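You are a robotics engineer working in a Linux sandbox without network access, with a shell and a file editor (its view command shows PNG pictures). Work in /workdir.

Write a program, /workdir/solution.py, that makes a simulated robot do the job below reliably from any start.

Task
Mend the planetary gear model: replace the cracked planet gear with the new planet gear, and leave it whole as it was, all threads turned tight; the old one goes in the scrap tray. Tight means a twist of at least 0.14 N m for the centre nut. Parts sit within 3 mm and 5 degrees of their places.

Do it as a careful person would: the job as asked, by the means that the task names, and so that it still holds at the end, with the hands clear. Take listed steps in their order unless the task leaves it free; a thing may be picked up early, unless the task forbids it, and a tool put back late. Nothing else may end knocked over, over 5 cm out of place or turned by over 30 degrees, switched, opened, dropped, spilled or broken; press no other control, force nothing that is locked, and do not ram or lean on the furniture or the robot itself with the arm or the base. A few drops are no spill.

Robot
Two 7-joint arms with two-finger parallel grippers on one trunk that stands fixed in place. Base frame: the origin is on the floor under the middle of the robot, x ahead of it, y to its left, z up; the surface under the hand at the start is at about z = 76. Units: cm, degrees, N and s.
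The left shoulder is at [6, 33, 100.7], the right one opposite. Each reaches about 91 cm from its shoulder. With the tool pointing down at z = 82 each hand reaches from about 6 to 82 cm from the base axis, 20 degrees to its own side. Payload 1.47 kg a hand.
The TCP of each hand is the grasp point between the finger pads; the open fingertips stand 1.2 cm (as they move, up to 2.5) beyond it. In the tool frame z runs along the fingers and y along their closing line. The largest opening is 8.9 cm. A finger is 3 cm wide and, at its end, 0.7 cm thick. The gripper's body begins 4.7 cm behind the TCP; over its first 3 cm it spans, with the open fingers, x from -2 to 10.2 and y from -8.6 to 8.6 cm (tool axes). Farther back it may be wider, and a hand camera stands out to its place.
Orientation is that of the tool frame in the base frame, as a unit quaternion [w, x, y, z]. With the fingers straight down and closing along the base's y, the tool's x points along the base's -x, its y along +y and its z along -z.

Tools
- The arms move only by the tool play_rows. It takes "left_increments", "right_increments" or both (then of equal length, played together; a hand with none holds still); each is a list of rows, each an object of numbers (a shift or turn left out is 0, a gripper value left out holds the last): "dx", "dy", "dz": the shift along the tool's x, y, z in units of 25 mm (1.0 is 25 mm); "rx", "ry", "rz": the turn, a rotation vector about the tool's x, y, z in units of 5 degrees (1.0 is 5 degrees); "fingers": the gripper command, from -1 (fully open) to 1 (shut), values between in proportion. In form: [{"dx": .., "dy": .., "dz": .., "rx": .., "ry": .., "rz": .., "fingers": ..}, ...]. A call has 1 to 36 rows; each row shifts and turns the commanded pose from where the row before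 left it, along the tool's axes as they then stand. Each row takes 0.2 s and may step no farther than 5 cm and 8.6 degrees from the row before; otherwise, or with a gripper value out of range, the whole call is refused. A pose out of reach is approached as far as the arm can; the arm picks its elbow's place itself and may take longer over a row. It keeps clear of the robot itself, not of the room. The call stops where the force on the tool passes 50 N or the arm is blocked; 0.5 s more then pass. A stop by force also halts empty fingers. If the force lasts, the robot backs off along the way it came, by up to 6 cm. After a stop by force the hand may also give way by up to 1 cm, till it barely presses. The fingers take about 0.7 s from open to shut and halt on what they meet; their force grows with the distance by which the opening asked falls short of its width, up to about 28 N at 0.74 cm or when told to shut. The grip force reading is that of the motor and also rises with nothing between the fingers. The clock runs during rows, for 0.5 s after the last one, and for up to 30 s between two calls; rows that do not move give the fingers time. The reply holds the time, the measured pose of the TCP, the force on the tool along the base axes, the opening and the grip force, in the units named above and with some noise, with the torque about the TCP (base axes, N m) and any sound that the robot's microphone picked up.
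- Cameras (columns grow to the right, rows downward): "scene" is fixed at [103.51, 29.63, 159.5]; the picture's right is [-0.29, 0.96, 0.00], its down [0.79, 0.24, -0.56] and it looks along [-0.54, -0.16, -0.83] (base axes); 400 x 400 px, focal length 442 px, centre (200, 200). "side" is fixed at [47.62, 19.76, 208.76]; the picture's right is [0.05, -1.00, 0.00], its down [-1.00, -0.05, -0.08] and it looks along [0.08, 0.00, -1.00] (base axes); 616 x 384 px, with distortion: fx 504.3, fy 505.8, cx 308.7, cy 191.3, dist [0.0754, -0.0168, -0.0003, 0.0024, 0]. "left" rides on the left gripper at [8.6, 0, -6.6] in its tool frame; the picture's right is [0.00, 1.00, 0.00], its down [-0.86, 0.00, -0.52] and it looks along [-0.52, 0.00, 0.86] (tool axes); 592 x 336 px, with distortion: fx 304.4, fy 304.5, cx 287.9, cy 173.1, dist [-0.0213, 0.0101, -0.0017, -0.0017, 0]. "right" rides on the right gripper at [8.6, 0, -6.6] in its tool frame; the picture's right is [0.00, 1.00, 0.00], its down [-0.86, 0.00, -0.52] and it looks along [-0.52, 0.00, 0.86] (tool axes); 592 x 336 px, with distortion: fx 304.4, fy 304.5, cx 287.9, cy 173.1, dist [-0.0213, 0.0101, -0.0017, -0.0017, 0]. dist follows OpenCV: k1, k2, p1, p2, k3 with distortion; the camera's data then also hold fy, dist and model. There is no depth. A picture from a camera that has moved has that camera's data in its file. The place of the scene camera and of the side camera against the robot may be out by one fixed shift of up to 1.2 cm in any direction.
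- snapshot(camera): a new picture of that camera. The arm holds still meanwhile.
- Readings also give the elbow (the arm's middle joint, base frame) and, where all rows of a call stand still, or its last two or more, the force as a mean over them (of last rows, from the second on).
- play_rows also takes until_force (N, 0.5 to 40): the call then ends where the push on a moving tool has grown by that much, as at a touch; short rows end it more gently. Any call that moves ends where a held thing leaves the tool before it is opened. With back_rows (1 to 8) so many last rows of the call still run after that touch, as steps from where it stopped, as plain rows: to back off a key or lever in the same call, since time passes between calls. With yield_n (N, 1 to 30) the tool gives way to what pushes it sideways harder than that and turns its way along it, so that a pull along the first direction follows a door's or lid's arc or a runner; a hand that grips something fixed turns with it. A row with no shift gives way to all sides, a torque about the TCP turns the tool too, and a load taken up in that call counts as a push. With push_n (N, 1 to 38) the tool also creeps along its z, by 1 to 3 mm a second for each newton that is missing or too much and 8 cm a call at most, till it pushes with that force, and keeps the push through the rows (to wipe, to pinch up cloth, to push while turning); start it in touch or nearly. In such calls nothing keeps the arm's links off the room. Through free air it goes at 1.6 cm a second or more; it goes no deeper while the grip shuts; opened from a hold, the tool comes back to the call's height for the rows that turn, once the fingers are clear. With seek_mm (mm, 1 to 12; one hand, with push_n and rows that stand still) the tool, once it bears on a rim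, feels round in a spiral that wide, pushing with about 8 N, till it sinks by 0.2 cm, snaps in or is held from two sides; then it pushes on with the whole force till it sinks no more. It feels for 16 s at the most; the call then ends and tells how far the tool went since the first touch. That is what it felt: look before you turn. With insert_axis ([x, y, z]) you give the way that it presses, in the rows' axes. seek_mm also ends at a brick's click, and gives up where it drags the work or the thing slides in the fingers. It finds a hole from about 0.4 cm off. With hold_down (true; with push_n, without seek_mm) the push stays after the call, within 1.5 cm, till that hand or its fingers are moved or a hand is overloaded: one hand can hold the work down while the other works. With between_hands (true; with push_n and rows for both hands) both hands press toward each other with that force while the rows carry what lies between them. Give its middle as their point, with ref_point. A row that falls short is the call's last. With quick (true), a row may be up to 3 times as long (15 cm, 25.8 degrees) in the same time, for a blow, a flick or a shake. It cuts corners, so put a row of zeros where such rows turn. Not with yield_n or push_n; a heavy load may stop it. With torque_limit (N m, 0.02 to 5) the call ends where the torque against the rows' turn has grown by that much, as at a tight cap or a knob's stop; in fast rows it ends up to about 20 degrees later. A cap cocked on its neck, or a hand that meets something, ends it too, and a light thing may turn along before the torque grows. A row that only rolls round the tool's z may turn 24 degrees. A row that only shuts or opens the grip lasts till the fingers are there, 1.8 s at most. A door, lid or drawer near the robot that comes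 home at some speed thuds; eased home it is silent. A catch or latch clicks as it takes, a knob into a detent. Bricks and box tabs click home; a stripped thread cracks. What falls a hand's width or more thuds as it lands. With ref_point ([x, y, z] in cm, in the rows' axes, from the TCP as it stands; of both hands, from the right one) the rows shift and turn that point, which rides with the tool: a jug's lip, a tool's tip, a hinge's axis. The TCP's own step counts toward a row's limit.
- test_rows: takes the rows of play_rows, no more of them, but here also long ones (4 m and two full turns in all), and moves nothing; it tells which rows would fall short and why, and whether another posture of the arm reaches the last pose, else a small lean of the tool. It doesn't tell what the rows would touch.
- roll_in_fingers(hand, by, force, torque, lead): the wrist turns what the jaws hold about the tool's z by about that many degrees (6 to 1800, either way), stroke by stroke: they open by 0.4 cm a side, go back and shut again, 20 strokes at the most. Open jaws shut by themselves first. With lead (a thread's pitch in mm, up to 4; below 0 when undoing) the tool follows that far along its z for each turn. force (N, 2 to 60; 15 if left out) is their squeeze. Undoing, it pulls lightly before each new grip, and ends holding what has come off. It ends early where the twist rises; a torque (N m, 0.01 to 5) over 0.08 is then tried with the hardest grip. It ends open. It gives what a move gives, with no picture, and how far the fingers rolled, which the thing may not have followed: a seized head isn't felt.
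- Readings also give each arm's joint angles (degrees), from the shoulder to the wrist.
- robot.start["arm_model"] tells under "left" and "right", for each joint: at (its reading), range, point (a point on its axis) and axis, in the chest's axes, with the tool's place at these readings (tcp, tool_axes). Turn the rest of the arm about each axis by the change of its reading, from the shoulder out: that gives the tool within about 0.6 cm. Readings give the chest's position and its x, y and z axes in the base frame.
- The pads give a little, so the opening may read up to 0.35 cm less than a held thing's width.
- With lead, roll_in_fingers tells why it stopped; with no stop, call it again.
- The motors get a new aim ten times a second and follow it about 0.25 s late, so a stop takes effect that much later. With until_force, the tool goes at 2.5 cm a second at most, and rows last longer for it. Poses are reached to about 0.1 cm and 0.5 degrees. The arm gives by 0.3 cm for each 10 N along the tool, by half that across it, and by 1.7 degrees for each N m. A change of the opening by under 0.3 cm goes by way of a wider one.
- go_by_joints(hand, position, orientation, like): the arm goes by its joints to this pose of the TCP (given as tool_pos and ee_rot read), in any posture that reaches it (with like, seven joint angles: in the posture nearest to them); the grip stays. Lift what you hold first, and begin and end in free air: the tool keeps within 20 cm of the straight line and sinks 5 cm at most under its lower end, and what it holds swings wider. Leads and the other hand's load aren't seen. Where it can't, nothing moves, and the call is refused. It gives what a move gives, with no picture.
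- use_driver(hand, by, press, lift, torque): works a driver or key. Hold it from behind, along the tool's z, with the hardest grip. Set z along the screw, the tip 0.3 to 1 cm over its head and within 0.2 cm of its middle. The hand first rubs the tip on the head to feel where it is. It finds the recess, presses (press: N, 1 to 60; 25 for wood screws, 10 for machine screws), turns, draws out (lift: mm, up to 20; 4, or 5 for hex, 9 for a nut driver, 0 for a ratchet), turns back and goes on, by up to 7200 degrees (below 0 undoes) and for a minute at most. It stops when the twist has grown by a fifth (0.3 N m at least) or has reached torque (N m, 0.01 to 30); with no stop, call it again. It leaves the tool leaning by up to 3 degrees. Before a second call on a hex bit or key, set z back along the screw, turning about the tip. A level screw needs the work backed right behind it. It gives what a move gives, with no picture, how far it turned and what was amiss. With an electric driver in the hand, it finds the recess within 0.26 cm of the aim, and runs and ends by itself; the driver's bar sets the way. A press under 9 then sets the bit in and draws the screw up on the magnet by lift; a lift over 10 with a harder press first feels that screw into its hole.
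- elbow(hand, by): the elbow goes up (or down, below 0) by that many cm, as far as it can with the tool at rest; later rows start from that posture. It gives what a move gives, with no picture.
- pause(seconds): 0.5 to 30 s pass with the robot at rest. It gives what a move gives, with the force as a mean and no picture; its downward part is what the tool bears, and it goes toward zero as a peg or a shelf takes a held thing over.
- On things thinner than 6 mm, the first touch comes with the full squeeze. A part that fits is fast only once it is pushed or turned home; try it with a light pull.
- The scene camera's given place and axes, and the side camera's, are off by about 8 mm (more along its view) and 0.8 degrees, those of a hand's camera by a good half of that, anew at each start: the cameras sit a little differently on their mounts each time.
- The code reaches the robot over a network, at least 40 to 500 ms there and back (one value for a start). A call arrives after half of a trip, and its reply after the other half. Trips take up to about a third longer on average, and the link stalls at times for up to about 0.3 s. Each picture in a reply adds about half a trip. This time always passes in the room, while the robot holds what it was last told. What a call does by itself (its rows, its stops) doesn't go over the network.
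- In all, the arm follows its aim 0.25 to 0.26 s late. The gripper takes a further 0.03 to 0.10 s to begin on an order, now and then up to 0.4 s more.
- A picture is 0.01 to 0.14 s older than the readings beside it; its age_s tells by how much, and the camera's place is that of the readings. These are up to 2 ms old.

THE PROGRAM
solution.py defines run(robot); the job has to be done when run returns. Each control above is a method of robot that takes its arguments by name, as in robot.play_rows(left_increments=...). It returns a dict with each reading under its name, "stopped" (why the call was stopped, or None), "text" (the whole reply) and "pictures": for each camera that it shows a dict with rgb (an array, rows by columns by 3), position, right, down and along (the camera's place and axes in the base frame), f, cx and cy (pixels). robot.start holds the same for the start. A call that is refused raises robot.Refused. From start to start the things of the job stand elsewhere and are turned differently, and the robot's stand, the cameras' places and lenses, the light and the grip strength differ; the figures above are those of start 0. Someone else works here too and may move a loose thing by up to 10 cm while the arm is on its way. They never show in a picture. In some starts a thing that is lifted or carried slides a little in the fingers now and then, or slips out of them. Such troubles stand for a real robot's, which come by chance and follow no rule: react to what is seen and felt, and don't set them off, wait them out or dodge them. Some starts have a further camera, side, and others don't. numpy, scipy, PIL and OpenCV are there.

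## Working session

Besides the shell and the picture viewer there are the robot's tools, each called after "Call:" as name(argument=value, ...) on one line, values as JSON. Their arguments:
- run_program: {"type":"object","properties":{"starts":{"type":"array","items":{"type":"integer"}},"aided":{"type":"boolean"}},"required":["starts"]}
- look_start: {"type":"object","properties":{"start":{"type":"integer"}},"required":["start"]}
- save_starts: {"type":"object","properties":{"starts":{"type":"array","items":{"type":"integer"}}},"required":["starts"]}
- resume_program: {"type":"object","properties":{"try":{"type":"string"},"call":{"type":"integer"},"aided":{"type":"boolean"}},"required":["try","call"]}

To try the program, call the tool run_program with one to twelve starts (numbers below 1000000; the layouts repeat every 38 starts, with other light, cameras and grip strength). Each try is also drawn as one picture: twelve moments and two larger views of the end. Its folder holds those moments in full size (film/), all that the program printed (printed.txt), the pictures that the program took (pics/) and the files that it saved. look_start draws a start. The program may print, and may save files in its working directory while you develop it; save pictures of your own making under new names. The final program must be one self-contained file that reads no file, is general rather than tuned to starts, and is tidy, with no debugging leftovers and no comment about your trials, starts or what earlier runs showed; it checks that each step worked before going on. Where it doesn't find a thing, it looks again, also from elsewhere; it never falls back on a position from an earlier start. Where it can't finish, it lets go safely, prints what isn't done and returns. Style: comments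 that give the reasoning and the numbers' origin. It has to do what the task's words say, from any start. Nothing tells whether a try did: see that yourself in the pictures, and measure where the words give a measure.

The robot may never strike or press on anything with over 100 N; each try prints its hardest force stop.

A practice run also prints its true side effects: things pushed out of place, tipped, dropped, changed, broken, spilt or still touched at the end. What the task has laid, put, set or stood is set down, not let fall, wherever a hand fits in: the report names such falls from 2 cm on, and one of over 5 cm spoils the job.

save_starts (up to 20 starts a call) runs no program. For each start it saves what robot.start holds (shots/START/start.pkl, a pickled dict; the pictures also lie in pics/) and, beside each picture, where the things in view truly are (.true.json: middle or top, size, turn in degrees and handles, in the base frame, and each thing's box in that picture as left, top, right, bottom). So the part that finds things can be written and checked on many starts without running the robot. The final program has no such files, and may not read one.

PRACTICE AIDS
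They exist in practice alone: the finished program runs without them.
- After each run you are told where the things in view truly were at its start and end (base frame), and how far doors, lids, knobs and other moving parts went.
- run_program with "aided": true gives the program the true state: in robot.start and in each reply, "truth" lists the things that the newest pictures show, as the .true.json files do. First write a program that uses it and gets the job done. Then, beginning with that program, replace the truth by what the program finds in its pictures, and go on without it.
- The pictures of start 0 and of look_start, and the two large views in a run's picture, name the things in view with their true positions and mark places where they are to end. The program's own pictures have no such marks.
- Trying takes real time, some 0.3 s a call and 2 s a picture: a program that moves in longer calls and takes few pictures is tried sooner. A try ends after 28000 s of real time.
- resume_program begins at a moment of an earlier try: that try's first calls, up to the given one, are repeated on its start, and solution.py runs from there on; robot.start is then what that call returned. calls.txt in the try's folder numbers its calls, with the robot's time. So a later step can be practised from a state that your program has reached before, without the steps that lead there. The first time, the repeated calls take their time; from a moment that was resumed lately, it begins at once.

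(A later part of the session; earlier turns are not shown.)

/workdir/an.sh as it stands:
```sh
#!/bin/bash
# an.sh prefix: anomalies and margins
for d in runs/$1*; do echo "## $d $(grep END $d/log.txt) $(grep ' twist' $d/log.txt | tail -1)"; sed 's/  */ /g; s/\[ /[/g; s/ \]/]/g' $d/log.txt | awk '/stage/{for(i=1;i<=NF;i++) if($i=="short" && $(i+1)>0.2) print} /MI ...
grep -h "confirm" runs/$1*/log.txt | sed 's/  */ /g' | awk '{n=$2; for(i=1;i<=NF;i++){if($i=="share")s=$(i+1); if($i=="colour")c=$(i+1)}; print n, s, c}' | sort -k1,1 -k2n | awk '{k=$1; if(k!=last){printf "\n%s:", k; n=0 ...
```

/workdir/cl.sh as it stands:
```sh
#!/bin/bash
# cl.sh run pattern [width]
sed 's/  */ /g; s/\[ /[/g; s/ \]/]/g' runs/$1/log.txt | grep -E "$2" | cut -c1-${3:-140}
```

```bash
cd /workdir; ./cl.sh 035_start42 "=====|confirm scrap|touch|carry|free|COCKED|MISHAP" 150 | sed -n '1,60p'; ./an.sh 035 130 | grep -v "torque grew\|rescue cost\|examined centre"
```

```text
===== getting ready t 0.0
===== surveying the table t 7.0
 confirm scrap tray [66.93 44.02 76.04] 59.8 tilt 0.0 share 0.77 colour 0.9
===== taking the centre nut off t 122.0
 free centre nut True [0.78 1.32 -0.03]
 carry 14.0 5 [14 14 10 8 6]
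 touch 0.15
===== probe: believing the nut upside down t 311.1
===== probe: turning it over t 311.1
 carry 2.0 181 [5 6 7 7 6 6 7 6 5]
 touch 0.29
 carry 1.0 75 [4 4 4 5]
 touch 0.52
===== taking the crank collar off t 509.0
 free crank collar True [-0.43 -1.46 -0.01]
 carry 17.0 1 [14 14 10 8 7 6]
 touch -0.07
===== taking the sun crank off t 563.2
COCKED sun crank [-0.8 -0.7 -0.1]
 free sun crank False [-0.01 -0.05 0.11]
MISHAP taking the sun crank off the sun crank binds on its shaft
 free sun crank True [-0.77 -1.25 0.1]
 carry 16.0 1 [14 14 11 8 8 6]
 touch -0.04
===== taking the spider off t 668.5
 free spider True [0.12 -1.49 0.05]
 carry 16.0 1 [14 13 10 7 6 4]
 touch -0.02
===== scrapping the cracked gear t 716.9
 confirm scrap tray [66.74 44.26 76.04] 58.9 tilt 0.0 share 0.72 colour 0.9
COCKED cracked planet gear [-2.7 -1.1 0.4]
 free cracked planet gear True [0.03 -1.59 0.16]
 carry 28.0 1 [13 15 15 15 10 9 8 8 8 8]
 confirm scrap tray [66.7 44.28 76.04] 58.8 tilt 0.0 share 0.85 colour 0.93
 touch -0.06
===== putting the new planet gear on t 782.2
 carry 18.0 66 [5 5 6 7 9 10 13]
===== putting the spider on t 841.6
 carry 18.0 3 [4 4 6 8 10 14 14]
===== putting the sun crank on t 909.9
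 carry 17.0 8 [4 6 8 9 14 14 14]
===== putting the crank collar on t 979.7
 carry 16.0 2 [5 7 7 10 12 14]
===== screwing the nut on t 1044.8
 carry 16.0 91 [11 11 8 10 13 14]
MISHAP screwing the nut on the nut's thread does not catch
 carry 14.0 283 [14 14 14 14 11 8 9 9 10 11 11 9 8]
 touch 0.21
 carry 4.0 120 [9 7 4 5 5 4]
 touch 0.42
 carry 2.0 80 [9 6 4 4]
 touch 0.46
 carry 15.0 7 [6 6 8 11 14 14]
===== checking that the cracked gear is still in the tray t 1653.8
 confirm scrap tray [66.92 44.36 76.04] 58.8 tilt 0.0 share 0.6 colour 0.93
## runs/035_start42 END t 1672.1 cpu 324 pictures 101    twist 144.0 0.273
 pose cost 261
 pose cost 730
MISHAP taking the sun crank off the sun crank binds on its shaft
 stage sun crank 1 [0. 0. 0.] short 1.15 off(tool) [0.06 -0.05] F [-0.9 1. -1.1]
 stage crank collar 0 [0. 0. 0.] short 1.21 off(tool) [-0. 0.] F [-0.1 0.4 0.4]
MISHAP screwing the nut on the nut's thread does not catch
 pose cost 308
 pose cost 517
 pose cost 554
## runs/035_start43 END t 1857.4 cpu 329 pictures 101    twist 142.9 0.246
 pose cost 188
 pose cost 679
 stage new planet gear 1 [0. 0. 0.] short 0.99 off(tool) [-0.01 0.08] F [-0.9 0.9 -0.1]
 stage new planet gear 1 [0. 0. 0.] short 1.04 off(tool) [0.03 0.06] F [-1.1 -0.2 -0.2]
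 stage new planet gear 1 [0. 0. 0.06] short 1.1 off(tool) [-0.01 -0.03] F [-2. 1.2 -1.1]
 stage new planet gear 1 [-0. -0. -0.06] short 1.06 off(tool) [0.02 -0.02] F [-1. 0.1 -0.9]
 stage new planet gear 1 [0. 0. 0.12] short 1.15 off(tool) [0.04 -0.07] F [-1. 0.7 -0.7]
MISHAP screwing the nut on the nut's thread does not catch
 pose cost 197
 pose cost 534
## runs/035_start46 END t 1650.6 cpu 335 pictures 99    twist 157.1 0.241
 pose cost 588
MISHAP screwing the nut on the nut's thread does not catch
 pose cost 295
MISHAP screwing the nut on the left hand was stopped
 pose cost 472
## runs/035_start47 END t 1609.2 cpu 320 pictures 98    twist 147.5 0.231
 pose cost 608
 pose cost 725
 stage new planet gear 1 [0. 0. 0.] short 1.09 off(tool) [0.04 -0.02] F [-0.5 0. -0.4]
 stage new planet gear 1 [0. 0. 0.] short 1.03 off(tool) [0.01 -0.06] F [0. 0.4 -1.1]
MISHAP screwing the nut on the nut's thread does not catch
 pose cost 513
 pose cost 458
## runs/035_start48 END t 1599.5 cpu 333 pictures 101    twist 140.2 0.269
 pose cost 190
 pose cost 561
 stage spider 1 [0. 0. 0.] short 1.32 off(tool) [0.03 -0.] F [-0.1 0.5 -0.9]
MISHAP screwing the nut on the nut's thread does not catch
 pose cost 643
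 pose cost 311
## runs/035_start49 END t 1946.8 cpu 362 pictures 108    twist 142.9 0.267
 pose cost 170
 pose cost 222
 pose cost 649
MISHAP taking the sun crank off the sun crank binds on its shaft
MISHAP screwing the nut on the nut's thread does not catch
 pose cost 280
 pose cost 581
 pose cost 588
## runs/035_start50 END t 1727.4 cpu 296 pictures 96    twist 147.6 0.254
 pose cost 224
 pose cost 590
MISHAP screwing the nut on the nut's thread does not catch
 pose cost 160
 pose cost 626
 pose cost 511
MISHAP screwing the nut on the centre nut has slid in the fingers
## runs/035_start7 END t 1629.6 cpu 290 pictures 94    twist 143.2 0.267
 pose cost 742
 stage new planet gear 1 [0. 0. 0.] short 1.06 off(tool) [0.04 -0.05] F [0. 0.2 -0.2]
 stage new planet gear 1 [0. 0. 0.] short 1.03 off(tool) [0.02 -0.02] F [0.8 0.8 -0.7]
 stage new planet gear 1 [0. 0. 0.06] short 1.08 off(tool) [0.04 -0.] F [-0.2 0.9 -0.5]
MISHAP screwing the nut on the fingers missed the centre nut
MISHAP screwing the nut on the nut's thread does not catch
 pose cost 303
 pose cost 792
 pose cost 569

centre: 0.68/0.82 0.68/0.83 0.7/0.83 0.75/0.83 0.76/0.81 0.76/0.83
cracked: 0.75/0.96 0.75/1.0 0.76/0.98 0.77/0.97 0.77/1.0 0.77/1.0
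crank: 0.69/0.92 0.73/0.94 0.75/0.86 0.75/0.94 0.76/0.94 0.8/0.92
gear: 0.65/0.81 0.67/0.85 0.68/0.82 0.68/0.87 0.71/0.83 0.71/0.84
new: 0.77/1.0 0.78/1.0 0.79/1.0 0.79/1.0 0.8/1.0 0.8/1.0
scrap: 0.44/0.87 0.45/0.88 0.52/0.93 0.55/0.87 0.55/0.92 0.56/0.89
spider: 0.63/1.0 0.65/1.0 0.66/1.0 0.66/1.0 0.67/1.0 0.68/1.0
sun: 0.66/1.0 0.67/1.0 0.72/0.98 0.72/1.0 0.73/0.98 0.73/1.0
```

```bash
cd /workdir; ls; wc -l dev/*.py; cat build.py
```

```text
aided.py
an.sh
body.py
build.py
cl.sh
dev
dev_bak1
dev_bak2
dev_bak3
dev_bak4
ed.py
lg.sh
lib.py
looks.py
mont.py
pics
probe_head.py
runs
shots
sm.sh
sol_019_dev.py
solution.py
start0
summ.py
summ.txt
summ2.py
   179 dev/a1_arm.py
   425 dev/a2_scene.py
   654 dev/a3_job.py
    33 dev/devtools.py
    35 dev/geo1.py
    22 dev/geo2.py
    30 dev/geo3.py
    15 dev/head.py
    20 dev/lab.py
    20 dev/probe_cam.py
    46 dev/probe_draw.py
    23 dev/probe_drop.py
    25 dev/probe_jam.py
    33 dev/probe_mesh.py
    51 dev/probe_nut.py
    50 dev/probe_nut2.py
    42 dev/probe_press.py
    19 dev/t_search.py
    57 dev/util.py
   383 dev/v1_core.py
   149 dev/v2_parts.py
   193 dev/v3_find.py
  2504 total
"""build.py dev|final [extra file]: joins the pieces into solution.py"""
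import sys,re
mode=sys.argv[1]
src=''.join(open(f'dev/{f}.py').read() for f in ('head','v1_core','v2_parts','v3_find','a1_arm','a2_scene','a3_job'))
if mode=='dev':
    u=open('dev/util.py').read()
    src+=open('dev/devtools.py').read()+u[u.index('def overlay'):u.index('def sheet')]
    for f in sys.argv[2:]: src+=open(f).read()
else:
    src=''.join(l for l in src.splitlines(True) if not l.rstrip().endswith('# dev'))
open('solution.py','w').write(src); compile(src,'solution.py','exec'); print(mode,src.count('\n'),'lines')
```

```bash
cd /workdir; cat dev/head.py dev/v1_core.py
```

```text
"""Replace the cracked planet gear of the planetary gear model.

The left hand does the job and its camera does all the looking. Every thing is
found by matching a solid model of it with the edges in a picture. Lengths are
in cm and angles in degrees. The sizes of the parts were measured on the model.
"""
from contextlib import suppress
from dataclasses import dataclass
from itertools import product

import cv2
import numpy as np
from scipy.spatial.transform import Rotation

NOMINAL_TABLE = 76.0  # as the task gives it; the survey measures it
# ---------------------------------------------------------------------------
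# Small geometry helpers
# ---------------------------------------------------------------------------

def rot_z(deg):
    c, s = np.cos(np.radians(deg)), np.sin(np.radians(deg))
    return np.array([[c, -s, 0.0], [s, c, 0.0], [0.0, 0.0, 1.0]])


def rot_vec(deg):
    return Rotation.from_rotvec(deg, degrees=True).as_matrix()


def unit(deg):
    return rot_z(deg)[:, 0]


def wrap(angle, period=360.0):
    return (angle + period / 2) % period - period / 2


def bearing(v):
    return float(np.degrees(np.arctan2(v[1], v[0])))


def at_height(p, z):
    return np.array([p[0], p[1], z], float)


def flat_distance(a, b):
    return float(np.hypot(a[0] - b[0], a[1] - b[1]))


# ---------------------------------------------------------------------------
# Solid models: every part is a few upright prisms
# ---------------------------------------------------------------------------

def circle(radius, x=0.0, y=0.0, corners=48):
    a = np.linspace(0, 2 * np.pi, corners, endpoint=False)
    return np.c_[x + radius * np.cos(a), y + radius * np.sin(a)]


def box(x0, x1, y0, y1):
    return np.array([[x0, y0], [x1, y0], [x1, y1], [x0, y1]], float)


def rounded_box(x, y, radius):
    corner = circle(radius, corners=24)
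    return corner + np.sign(turned(corner, 1)) * [x - radius, y - radius]


def turned(outline, deg):
    return outline @ rot_z(deg)[:2, :2].T


def star(count, profile):
    """Outline of `count` teeth, one on +x; profile: (radius, half width), root first."""
    half = np.array(profile, float)
    tooth = np.vstack([half * [1, -1], half[::-1]])
    return np.vstack([turned(tooth, 360 * k / count) for k in range(count)])


class Shape:
    """A union of prisms (outline, bottom, top) less holes of the same form.

    Marks (outline, height) are changes of colour on a level face.
    Keeps a voxel grid, to tell what the part hides, and sample points along
    its outlines, which are matched with the edges in a picture.
    """
    VOXEL = 0.05

    def __init__(self, prisms, holes=(), marks=(), spacing=0.12):
        corners = np.vstack([outline for outline, _, _ in prisms])
        self.low = np.append(corners.min(0), min(p[1] for p in prisms)) - 0.2
        self.high = np.append(corners.max(0), max(p[2] for p in prisms)) + 0.2
        self.middle = (self.low + self.high) / 2
        self.radius = float(np.linalg.norm(corners, axis=1).max())
        self.height = float(max(p[2] for p in prisms))
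        self.grid = np.zeros(np.ceil((self.high - self.low) / self.VOXEL).astype(int), bool)
        for group, filled in ((prisms, True), (holes, False)):
            for outline, z0, z1 in group:
                mask = np.zeros(self.grid.shape[:2], np.uint8)
                cells = ((outline - self.low[:2]) / self.VOXEL - 0.5)[:, ::-1]
                cv2.fillPoly(mask, [np.round(cells * 16).astype(np.int32)], 1, shift=4)
                if filled:
                    mask = cv2.erode(mask, np.ones((3, 3), np.uint8))
                k0, k1 = np.round((np.array([z0, z1]) - self.low[2]) / self.VOXEL).astype(int)
                self.grid[mask > 0, max(k0, 0):k1] = filled
        top_cell = self.grid.shape[2] - self.grid[:, :, ::-1].argmax(2)
        self.tops = np.where(self.grid.any(2), self.low[2] + top_cell * self.VOXEL, -np.inf)
        self.cloud = self.low + (4 * np.argwhere(self.grid[::4, ::4, ::4]) + 0.5) * self.VOXEL
        self.walls = [self._wall(*p, spacing, 1) for p in prisms]
        self.walls += [self._wall(*p, spacing, -1) for p in holes]
        self.marks = [self._wall(outline, z, z, spacing, 1) for outline, z in marks]

    @staticmethod
    def _wall(outline, z0, z1, spacing, side):
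        closed = np.vstack([outline, outline[:1]])
        length = np.r_[0, np.cumsum(np.linalg.norm(np.diff(closed, axis=0), axis=1))]
        count = max(24, int(length[-1] / spacing))
        s = (np.arange(count) + 0.5) * length[-1] / count
        xy = np.c_[np.interp(s, length, closed[:, 0]), np.interp(s, length, closed[:, 1])]
        along = np.diff(closed, axis=0)[np.searchsorted(length, s) - 1]
        along = np.c_[along / np.linalg.norm(along, axis=1)[:, None], np.zeros(count)]
        return xy, along, side * np.cross(along, [0, 0, 1]), z0, z1

    def _cells(self, points):
        cells = np.floor((points - self.low) / self.VOXEL).astype(int)
        return tuple(np.moveaxis(np.clip(cells, 0, np.array(self.grid.shape) - 1), -1, 0))

    def contains(self, points):
        return self.grid[self._cells(points)]

    def top_over(self, points):
        """Height of the part's top over or under each point; minus infinity beside it."""
        return self.tops[self._cells(points)[:2]]

    def hides(self, points, eye):
        """Whether the part lies between each point and the eye (part frame)."""
        rays = eye - points
        rays /= np.linalg.norm(rays, axis=1)[:, None]
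        safe = np.where(np.abs(rays) < 1e-6, 1e-6, rays)
        ends = np.stack([(self.low - points) / safe, (self.high - points) / safe])
        enter = np.maximum(ends.min(0).max(1), 0.1)
        leave = np.minimum(ends.max(0).min(1), np.linalg.norm(eye - points, axis=1))
        hidden = np.zeros(len(points), bool)
        crossing = leave > enter
        if crossing.any():
            steps = int(np.clip((leave - enter).max() / 0.1, 2, 60))
            t = np.linspace(enter[crossing], leave[crossing], steps).T[..., None]
            hidden[crossing] = self.contains(
                points[crossing, None] + t * rays[crossing, None]).any(1)
        return hidden

    def edges(self, eye):
        """Points, tangents and kinds of the edges that may show from `eye` (part frame).

        Kind 0 is a silhouette, kind 1 a crease between two faces in view.
        """
        points, tangents, kinds = [], [], []
        for xy, along, outward, z0, z1 in self.walls:
            facing = ((eye[:2] - xy) * outward[:, :2]).sum(1) > 0
            for z, up in ((z0, -1), (z1, 1)):
                rim = np.c_[xy, np.full(len(xy), z)]
                face_seen = (eye[2] - z) * up > 0
                # A rim is no edge where another prism carries the face on, or has cut it off.
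                keep = ((facing | face_seen)
                        & ~self.contains(rim + 0.07 * outward - [0, 0, 0.07 * up])
                        & self.contains(rim - 0.12 * outward - [0, 0, 0.07 * up]))
                joined = self.contains(rim + 0.1 * outward + [0, 0, 0.07 * up])
                points.append(rim[keep])
                tangents.append(along[keep])
                kinds.append(((facing & face_seen) | joined)[keep])
            heights = np.arange(z0 + 0.12, z1 - 0.1, 0.15)
            for i in np.flatnonzero(facing != np.roll(facing, 1)):
                if along[i] @ along[i - 1] > 0.9:
                    line = np.c_[np.tile((xy[i] + xy[i - 1]) / 2, (len(heights), 1)), heights]
                    line = line[~self.contains(line + 0.1 * outward[i])
                                & self.contains(line - 0.12 * outward[i])]
                    points.append(line)
                    tangents.append(np.tile([0, 0, 1.0], (len(line), 1)))
                    kinds.append(np.zeros(len(line), bool))
        for xy, along, _, z, _ in self.marks:
            points.append(np.c_[xy, np.full(len(xy), z)])
            tangents.append(along)
            kinds.append(np.zeros(len(xy), bool))
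        return np.vstack(points), np.vstack(tangents), np.concatenate(kinds)


class Body:
    """A shape at a pose; without a shape, just a frame."""

    def __init__(self, shape, p, R):
        self.shape, self.p = shape, np.array(p, float)
        self.R = rot_z(R) if np.isscalar(R) else R

    @property
    def yaw(self):
        return bearing(self.R[:, 0])

    @property
    def tilt(self):
        return float(np.degrees(np.arccos(np.clip(self.R[2, 2], -1, 1))))

    @property
    def cloud(self):
        return self.to_base(self.shape.cloud)

    def to_base(self, points):
        return np.asarray(points) @ self.R.T + self.p

    def to_local(self, points):
        return (np.asarray(points) - self.p) @ self.R

    def seen_from(self, frame):
        return Body(self.shape, frame.to_local(self.p), frame.R.T @ self.R)

    def carried_by(self, frame):
        return Body(self.shape, frame.to_base(self.p), frame.R @ self.R)

    def moved(self, change):
        """Shifted by change[:3] and turned about its origin by the rotation vector change[3:]."""
        return Body(self.shape, self.p + change[:3], rot_vec(change[3:]) @ self.R)

    def turned_over(self):
        return Body(self.shape, self.to_base([0, 0, self.shape.height]), self.R * [1, -1, -1])

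    def contains(self, points):
        return self.shape.contains(self.to_local(points))

    def top_over(self, points):
        return self.p[2] + self.shape.top_over((points - self.p) @ rot_z(self.yaw))

    def hides(self, points, eye):
        return self.shape.hides(self.to_local(points), self.to_local(eye))


# ---------------------------------------------------------------------------
# Pictures and edge fitting
# ---------------------------------------------------------------------------

RED, ORANGE, CREAM, YELLOW, GREEN, BLUE = 5, 15, 42, 50, 145, 230  # degrees on the colour wheel


def camera_pose(picture):
    axes = np.array([picture["right"], picture["down"], picture["along"]], float).T
    return Body(None, picture["position"], Rotation.from_matrix(axes).as_matrix())


class View:
    """A picture with its camera; `mount` corrects the given camera pose (cm, degrees)."""

    def __init__(self, picture, camera, mount):
        self.rgb = np.ascontiguousarray(picture["rgb"][..., :3], np.float32)
        self.smooth = cv2.GaussianBlur(self.rgb, (0, 0), 0.7)
        self.size = np.array(self.rgb.shape[1::-1])
        self.focal = np.array([picture["f"], picture.get("fy", picture["f"])], float)
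        self.centre = np.array([picture["cx"], picture["cy"]], float)
        self.dist = np.array(picture.get("dist", np.zeros(5)), float)
        self.camera, self.tool, self.in_hand = camera, None, []
        self.set_mount(mount)

    def set_mount(self, mount):
        self.p, self.R = self.camera.to_base(mount[:3]), self.camera.R @ rot_vec(mount[3:])

    def project(self, points):
        local = (np.asarray(points) - self.p) @ self.R
        depth = np.maximum(local[..., 2], 1e-3)
        x, y = np.clip(local[..., 0] / depth, -2, 2), np.clip(local[..., 1] / depth, -2, 2)
        k1, k2, p1, p2, k3 = self.dist
        r2 = x * x + y * y
        gain = 1 + r2 * (k1 + r2 * (k2 + r2 * k3))
        return np.stack([x * gain + 2 * p1 * x * y + p2 * (r2 + 2 * x * x),
                         y * gain + p1 * (r2 + 2 * y * y) + 2 * p2 * x * y],
                        -1) * self.focal + self.centre

    def on_plane(self, pixels, z):
        """Where the pixels' rays meet the level plane at height z."""
        pixels = np.asarray(pixels, float)
        matrix = np.array([[self.focal[0], 0, self.centre[0]],
                           [0, self.focal[1], self.centre[1]], [0, 0, 1]])
        xy = cv2.undistortPoints(pixels.reshape(-1, 1, 2), matrix, self.dist).reshape(-1, 2)
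        rays = np.c_[xy, np.ones(len(xy))] @ self.R.T
        reach = (z - self.p[2]) / np.minimum(rays[:, 2], -1e-3)
        return (self.p + rays * reach[:, None]).reshape(*pixels.shape[:-1], 3)

    def in_frame(self, pixels, margin=3):
        return ((pixels > margin) & (pixels < self.size - 1 - margin)).all(-1)

    def sample(self, image, pixels):
        """Bilinear values of `image` at an array (a, b, 2) of pixels."""
        pixels = pixels.astype(np.float32)
        return cv2.remap(image, pixels[..., 0], pixels[..., 1], cv2.INTER_LINEAR,
                         borderMode=cv2.BORDER_REPLICATE)

    def likeness(self, hue):
        """For each pixel, 0 to 1: whether it has this hue, or with None, whether it is pale."""
        total = self.smooth.sum(2)
        # The brightest third is grey table, which gives the colour of the light.
        white = np.median(self.smooth[total >= np.percentile(total, 67)], axis=0)
        r, g, b = np.moveaxis(self.smooth / white, 2, 0)
        light = r + g + b
        chroma = (r - (g + b) / 2 + 0.866j * (g - b)) / (light + 0.15)
        strength = np.abs(chroma)
        # Grey things stay under 0.03 in strength, cream is near 0.1, and bright colours are over 0.3.
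        if hue is None:
            likeness = (0.3 - strength) / 0.1 * (light > 0.8)
        elif hue == CREAM:
            likeness = (strength - 0.03) / 0.04 * (strength < 0.25) * (light > 0.5)
        else:
            likeness = (strength - 0.07) / 0.1
        near = hue is None or np.abs(wrap(np.degrees(np.angle(chroma)) - hue)) < 30
        return (np.clip(likeness, 0, 1) * near).astype(np.float32)

    def from_above(self, image, centre, radius, cell):
        """The image laid on the level plane through `centre`: grid points, values, what is seen."""
        steps = np.arange(-round(radius / cell), round(radius / cell) + 1) * cell
        grid = np.stack(np.meshgrid(steps, steps, [0.0], indexing="ij"), -1)[:, :, 0] + centre
        pixels = self.project(grid)
        return grid, self.sample(image, pixels), self.in_frame(pixels)

    def visible_edges(self, body, others):
        """The body's edge points (its own frame) in view, their normals in the picture, kinds."""
        local, tangents, kinds = body.shape.edges(body.to_local(self.p))
        points = body.to_base(local)
        pixels = self.project(points)
        step = self.project(points + 0.05 * tangents @ body.R.T) - pixels
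        keep = self.in_frame(pixels) & (np.linalg.norm(step, axis=1) > 0.1)
        for other in [body, *others, *self.in_hand]:
            keep[keep] = ~other.hides(points[keep], self.p)
        normals = np.c_[step[keep, 1], -step[keep, 0]]
        return local[keep], normals / np.linalg.norm(normals, axis=1)[:, None], kinds[keep]

    def nearest_edges(self, pixels, normals, reach):
        """Offset (px) and contrast of the best edge within `reach` along each normal."""
        offsets = np.arange(-reach - 1.5, reach + 1.6, 0.5)
        line = pixels[:, None] + offsets[:, None] * normals[:, None]
        side = 0.7 * np.c_[-normals[:, 1], normals[:, 0]][:, None]
        colours = sum(self.sample(self.smooth, line + k * side) for k in (-1, 0, 1)) / 3
        slope = np.linalg.norm(colours[:, 4:] - colours[:, :-4], axis=2) / 2
        before, here, after = slope[:, :-2], slope[:, 1:-1], slope[:, 2:]
        offsets = offsets[3:-3]
        peaks = (here >= before) & (here > after)
        score = peaks * np.sqrt(here) * np.exp(-0.5 * (offsets / reach) ** 2)
        best = np.arange(len(pixels)), score.argmax(1)
        curve = np.minimum((before - 2 * here + after)[best], -1e-6)
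        shift = np.clip(0.25 * (before - after)[best] / curve, -0.25, 0.25)
        return offsets[best[1]] + shift, here[best] * peaks[best]


def fit_edges(views, scene, start, sigma, reaches=(4, 2.5, 2, 1.5)):
    """Fit parameters so that the bodies' edges lie on the pictures' edges.

    scene(x, view) gives the bodies to fit and those that only hide things.
    `sigma` says how far each parameter may be from `start`. Returns the
    parameters and, for each fitted body, the share of its silhouette found.
    """
    start, sigma = np.array(start, float), np.array(sigma, float)
    x = start.copy()
    for reach in reaches:
        matches = []
        for view in views:
            fitted, hiding = scene(x, view)
            matches.append([])
            for body in fitted:
                others = [b for b in fitted if b is not body] + hiding
                local, normals, creases = view.visible_edges(body, others)
                if len(local) == 0:
                    matches[-1].append((local, normals, np.zeros(0), np.zeros(0), creases))
                    continue
                pixels = view.project(body.to_base(local))
                offset, contrast = view.nearest_edges(pixels, normals, reach)
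                # Creases are rounded and catch highlights, so they count for less.
                weight = np.clip((contrast - 2) / 12, 0, 1) * np.where(creases, 0.3, 1)
                matches[-1].append((local, normals, (pixels * normals).sum(1) + offset,
                                    weight, creases))

        def misses(x):
            return [[(view.project(body.to_base(m[0])) * m[1]).sum(1) - m[2]
                     for body, m in zip(scene(x, view)[0], found)]
                    for view, found in zip(views, matches)]

        def flat(nested):
            return np.concatenate([item for group in nested for item in group])

        weights = flat([[m[3] for m in found] for found in matches])
        miss = flat(misses(x))
        jacobian = np.array([(flat(misses(x + 1e-3 * e)) - miss) / 1e-3
                             for e in np.eye(len(x))]).T
        step = np.zeros(len(x))
        for _ in range(6):
            # Neighbouring samples err together, hence the 0.25; Cauchy weights drop outliers.
            w = 0.25 * weights / (1 + ((miss + jacobian @ step) / (0.3 * reach)) ** 2)
            step = -np.linalg.solve((jacobian.T * w) @ jacobian + np.diag(sigma ** -2),
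                                    (jacobian.T * w) @ miss + (x - start) / sigma ** 2)
        x = x + step
    final = misses(x)
    shares = []
    for k in range(len(final[0])):
        hits = np.concatenate([((np.abs(f[k]) < 1.0) & (m[k][3] > 0.1))[~m[k][4]]
                               for f, m in zip(final, matches)])
        shares.append(hits.sum() / max(len(hits), 15))
    return x, shares
```

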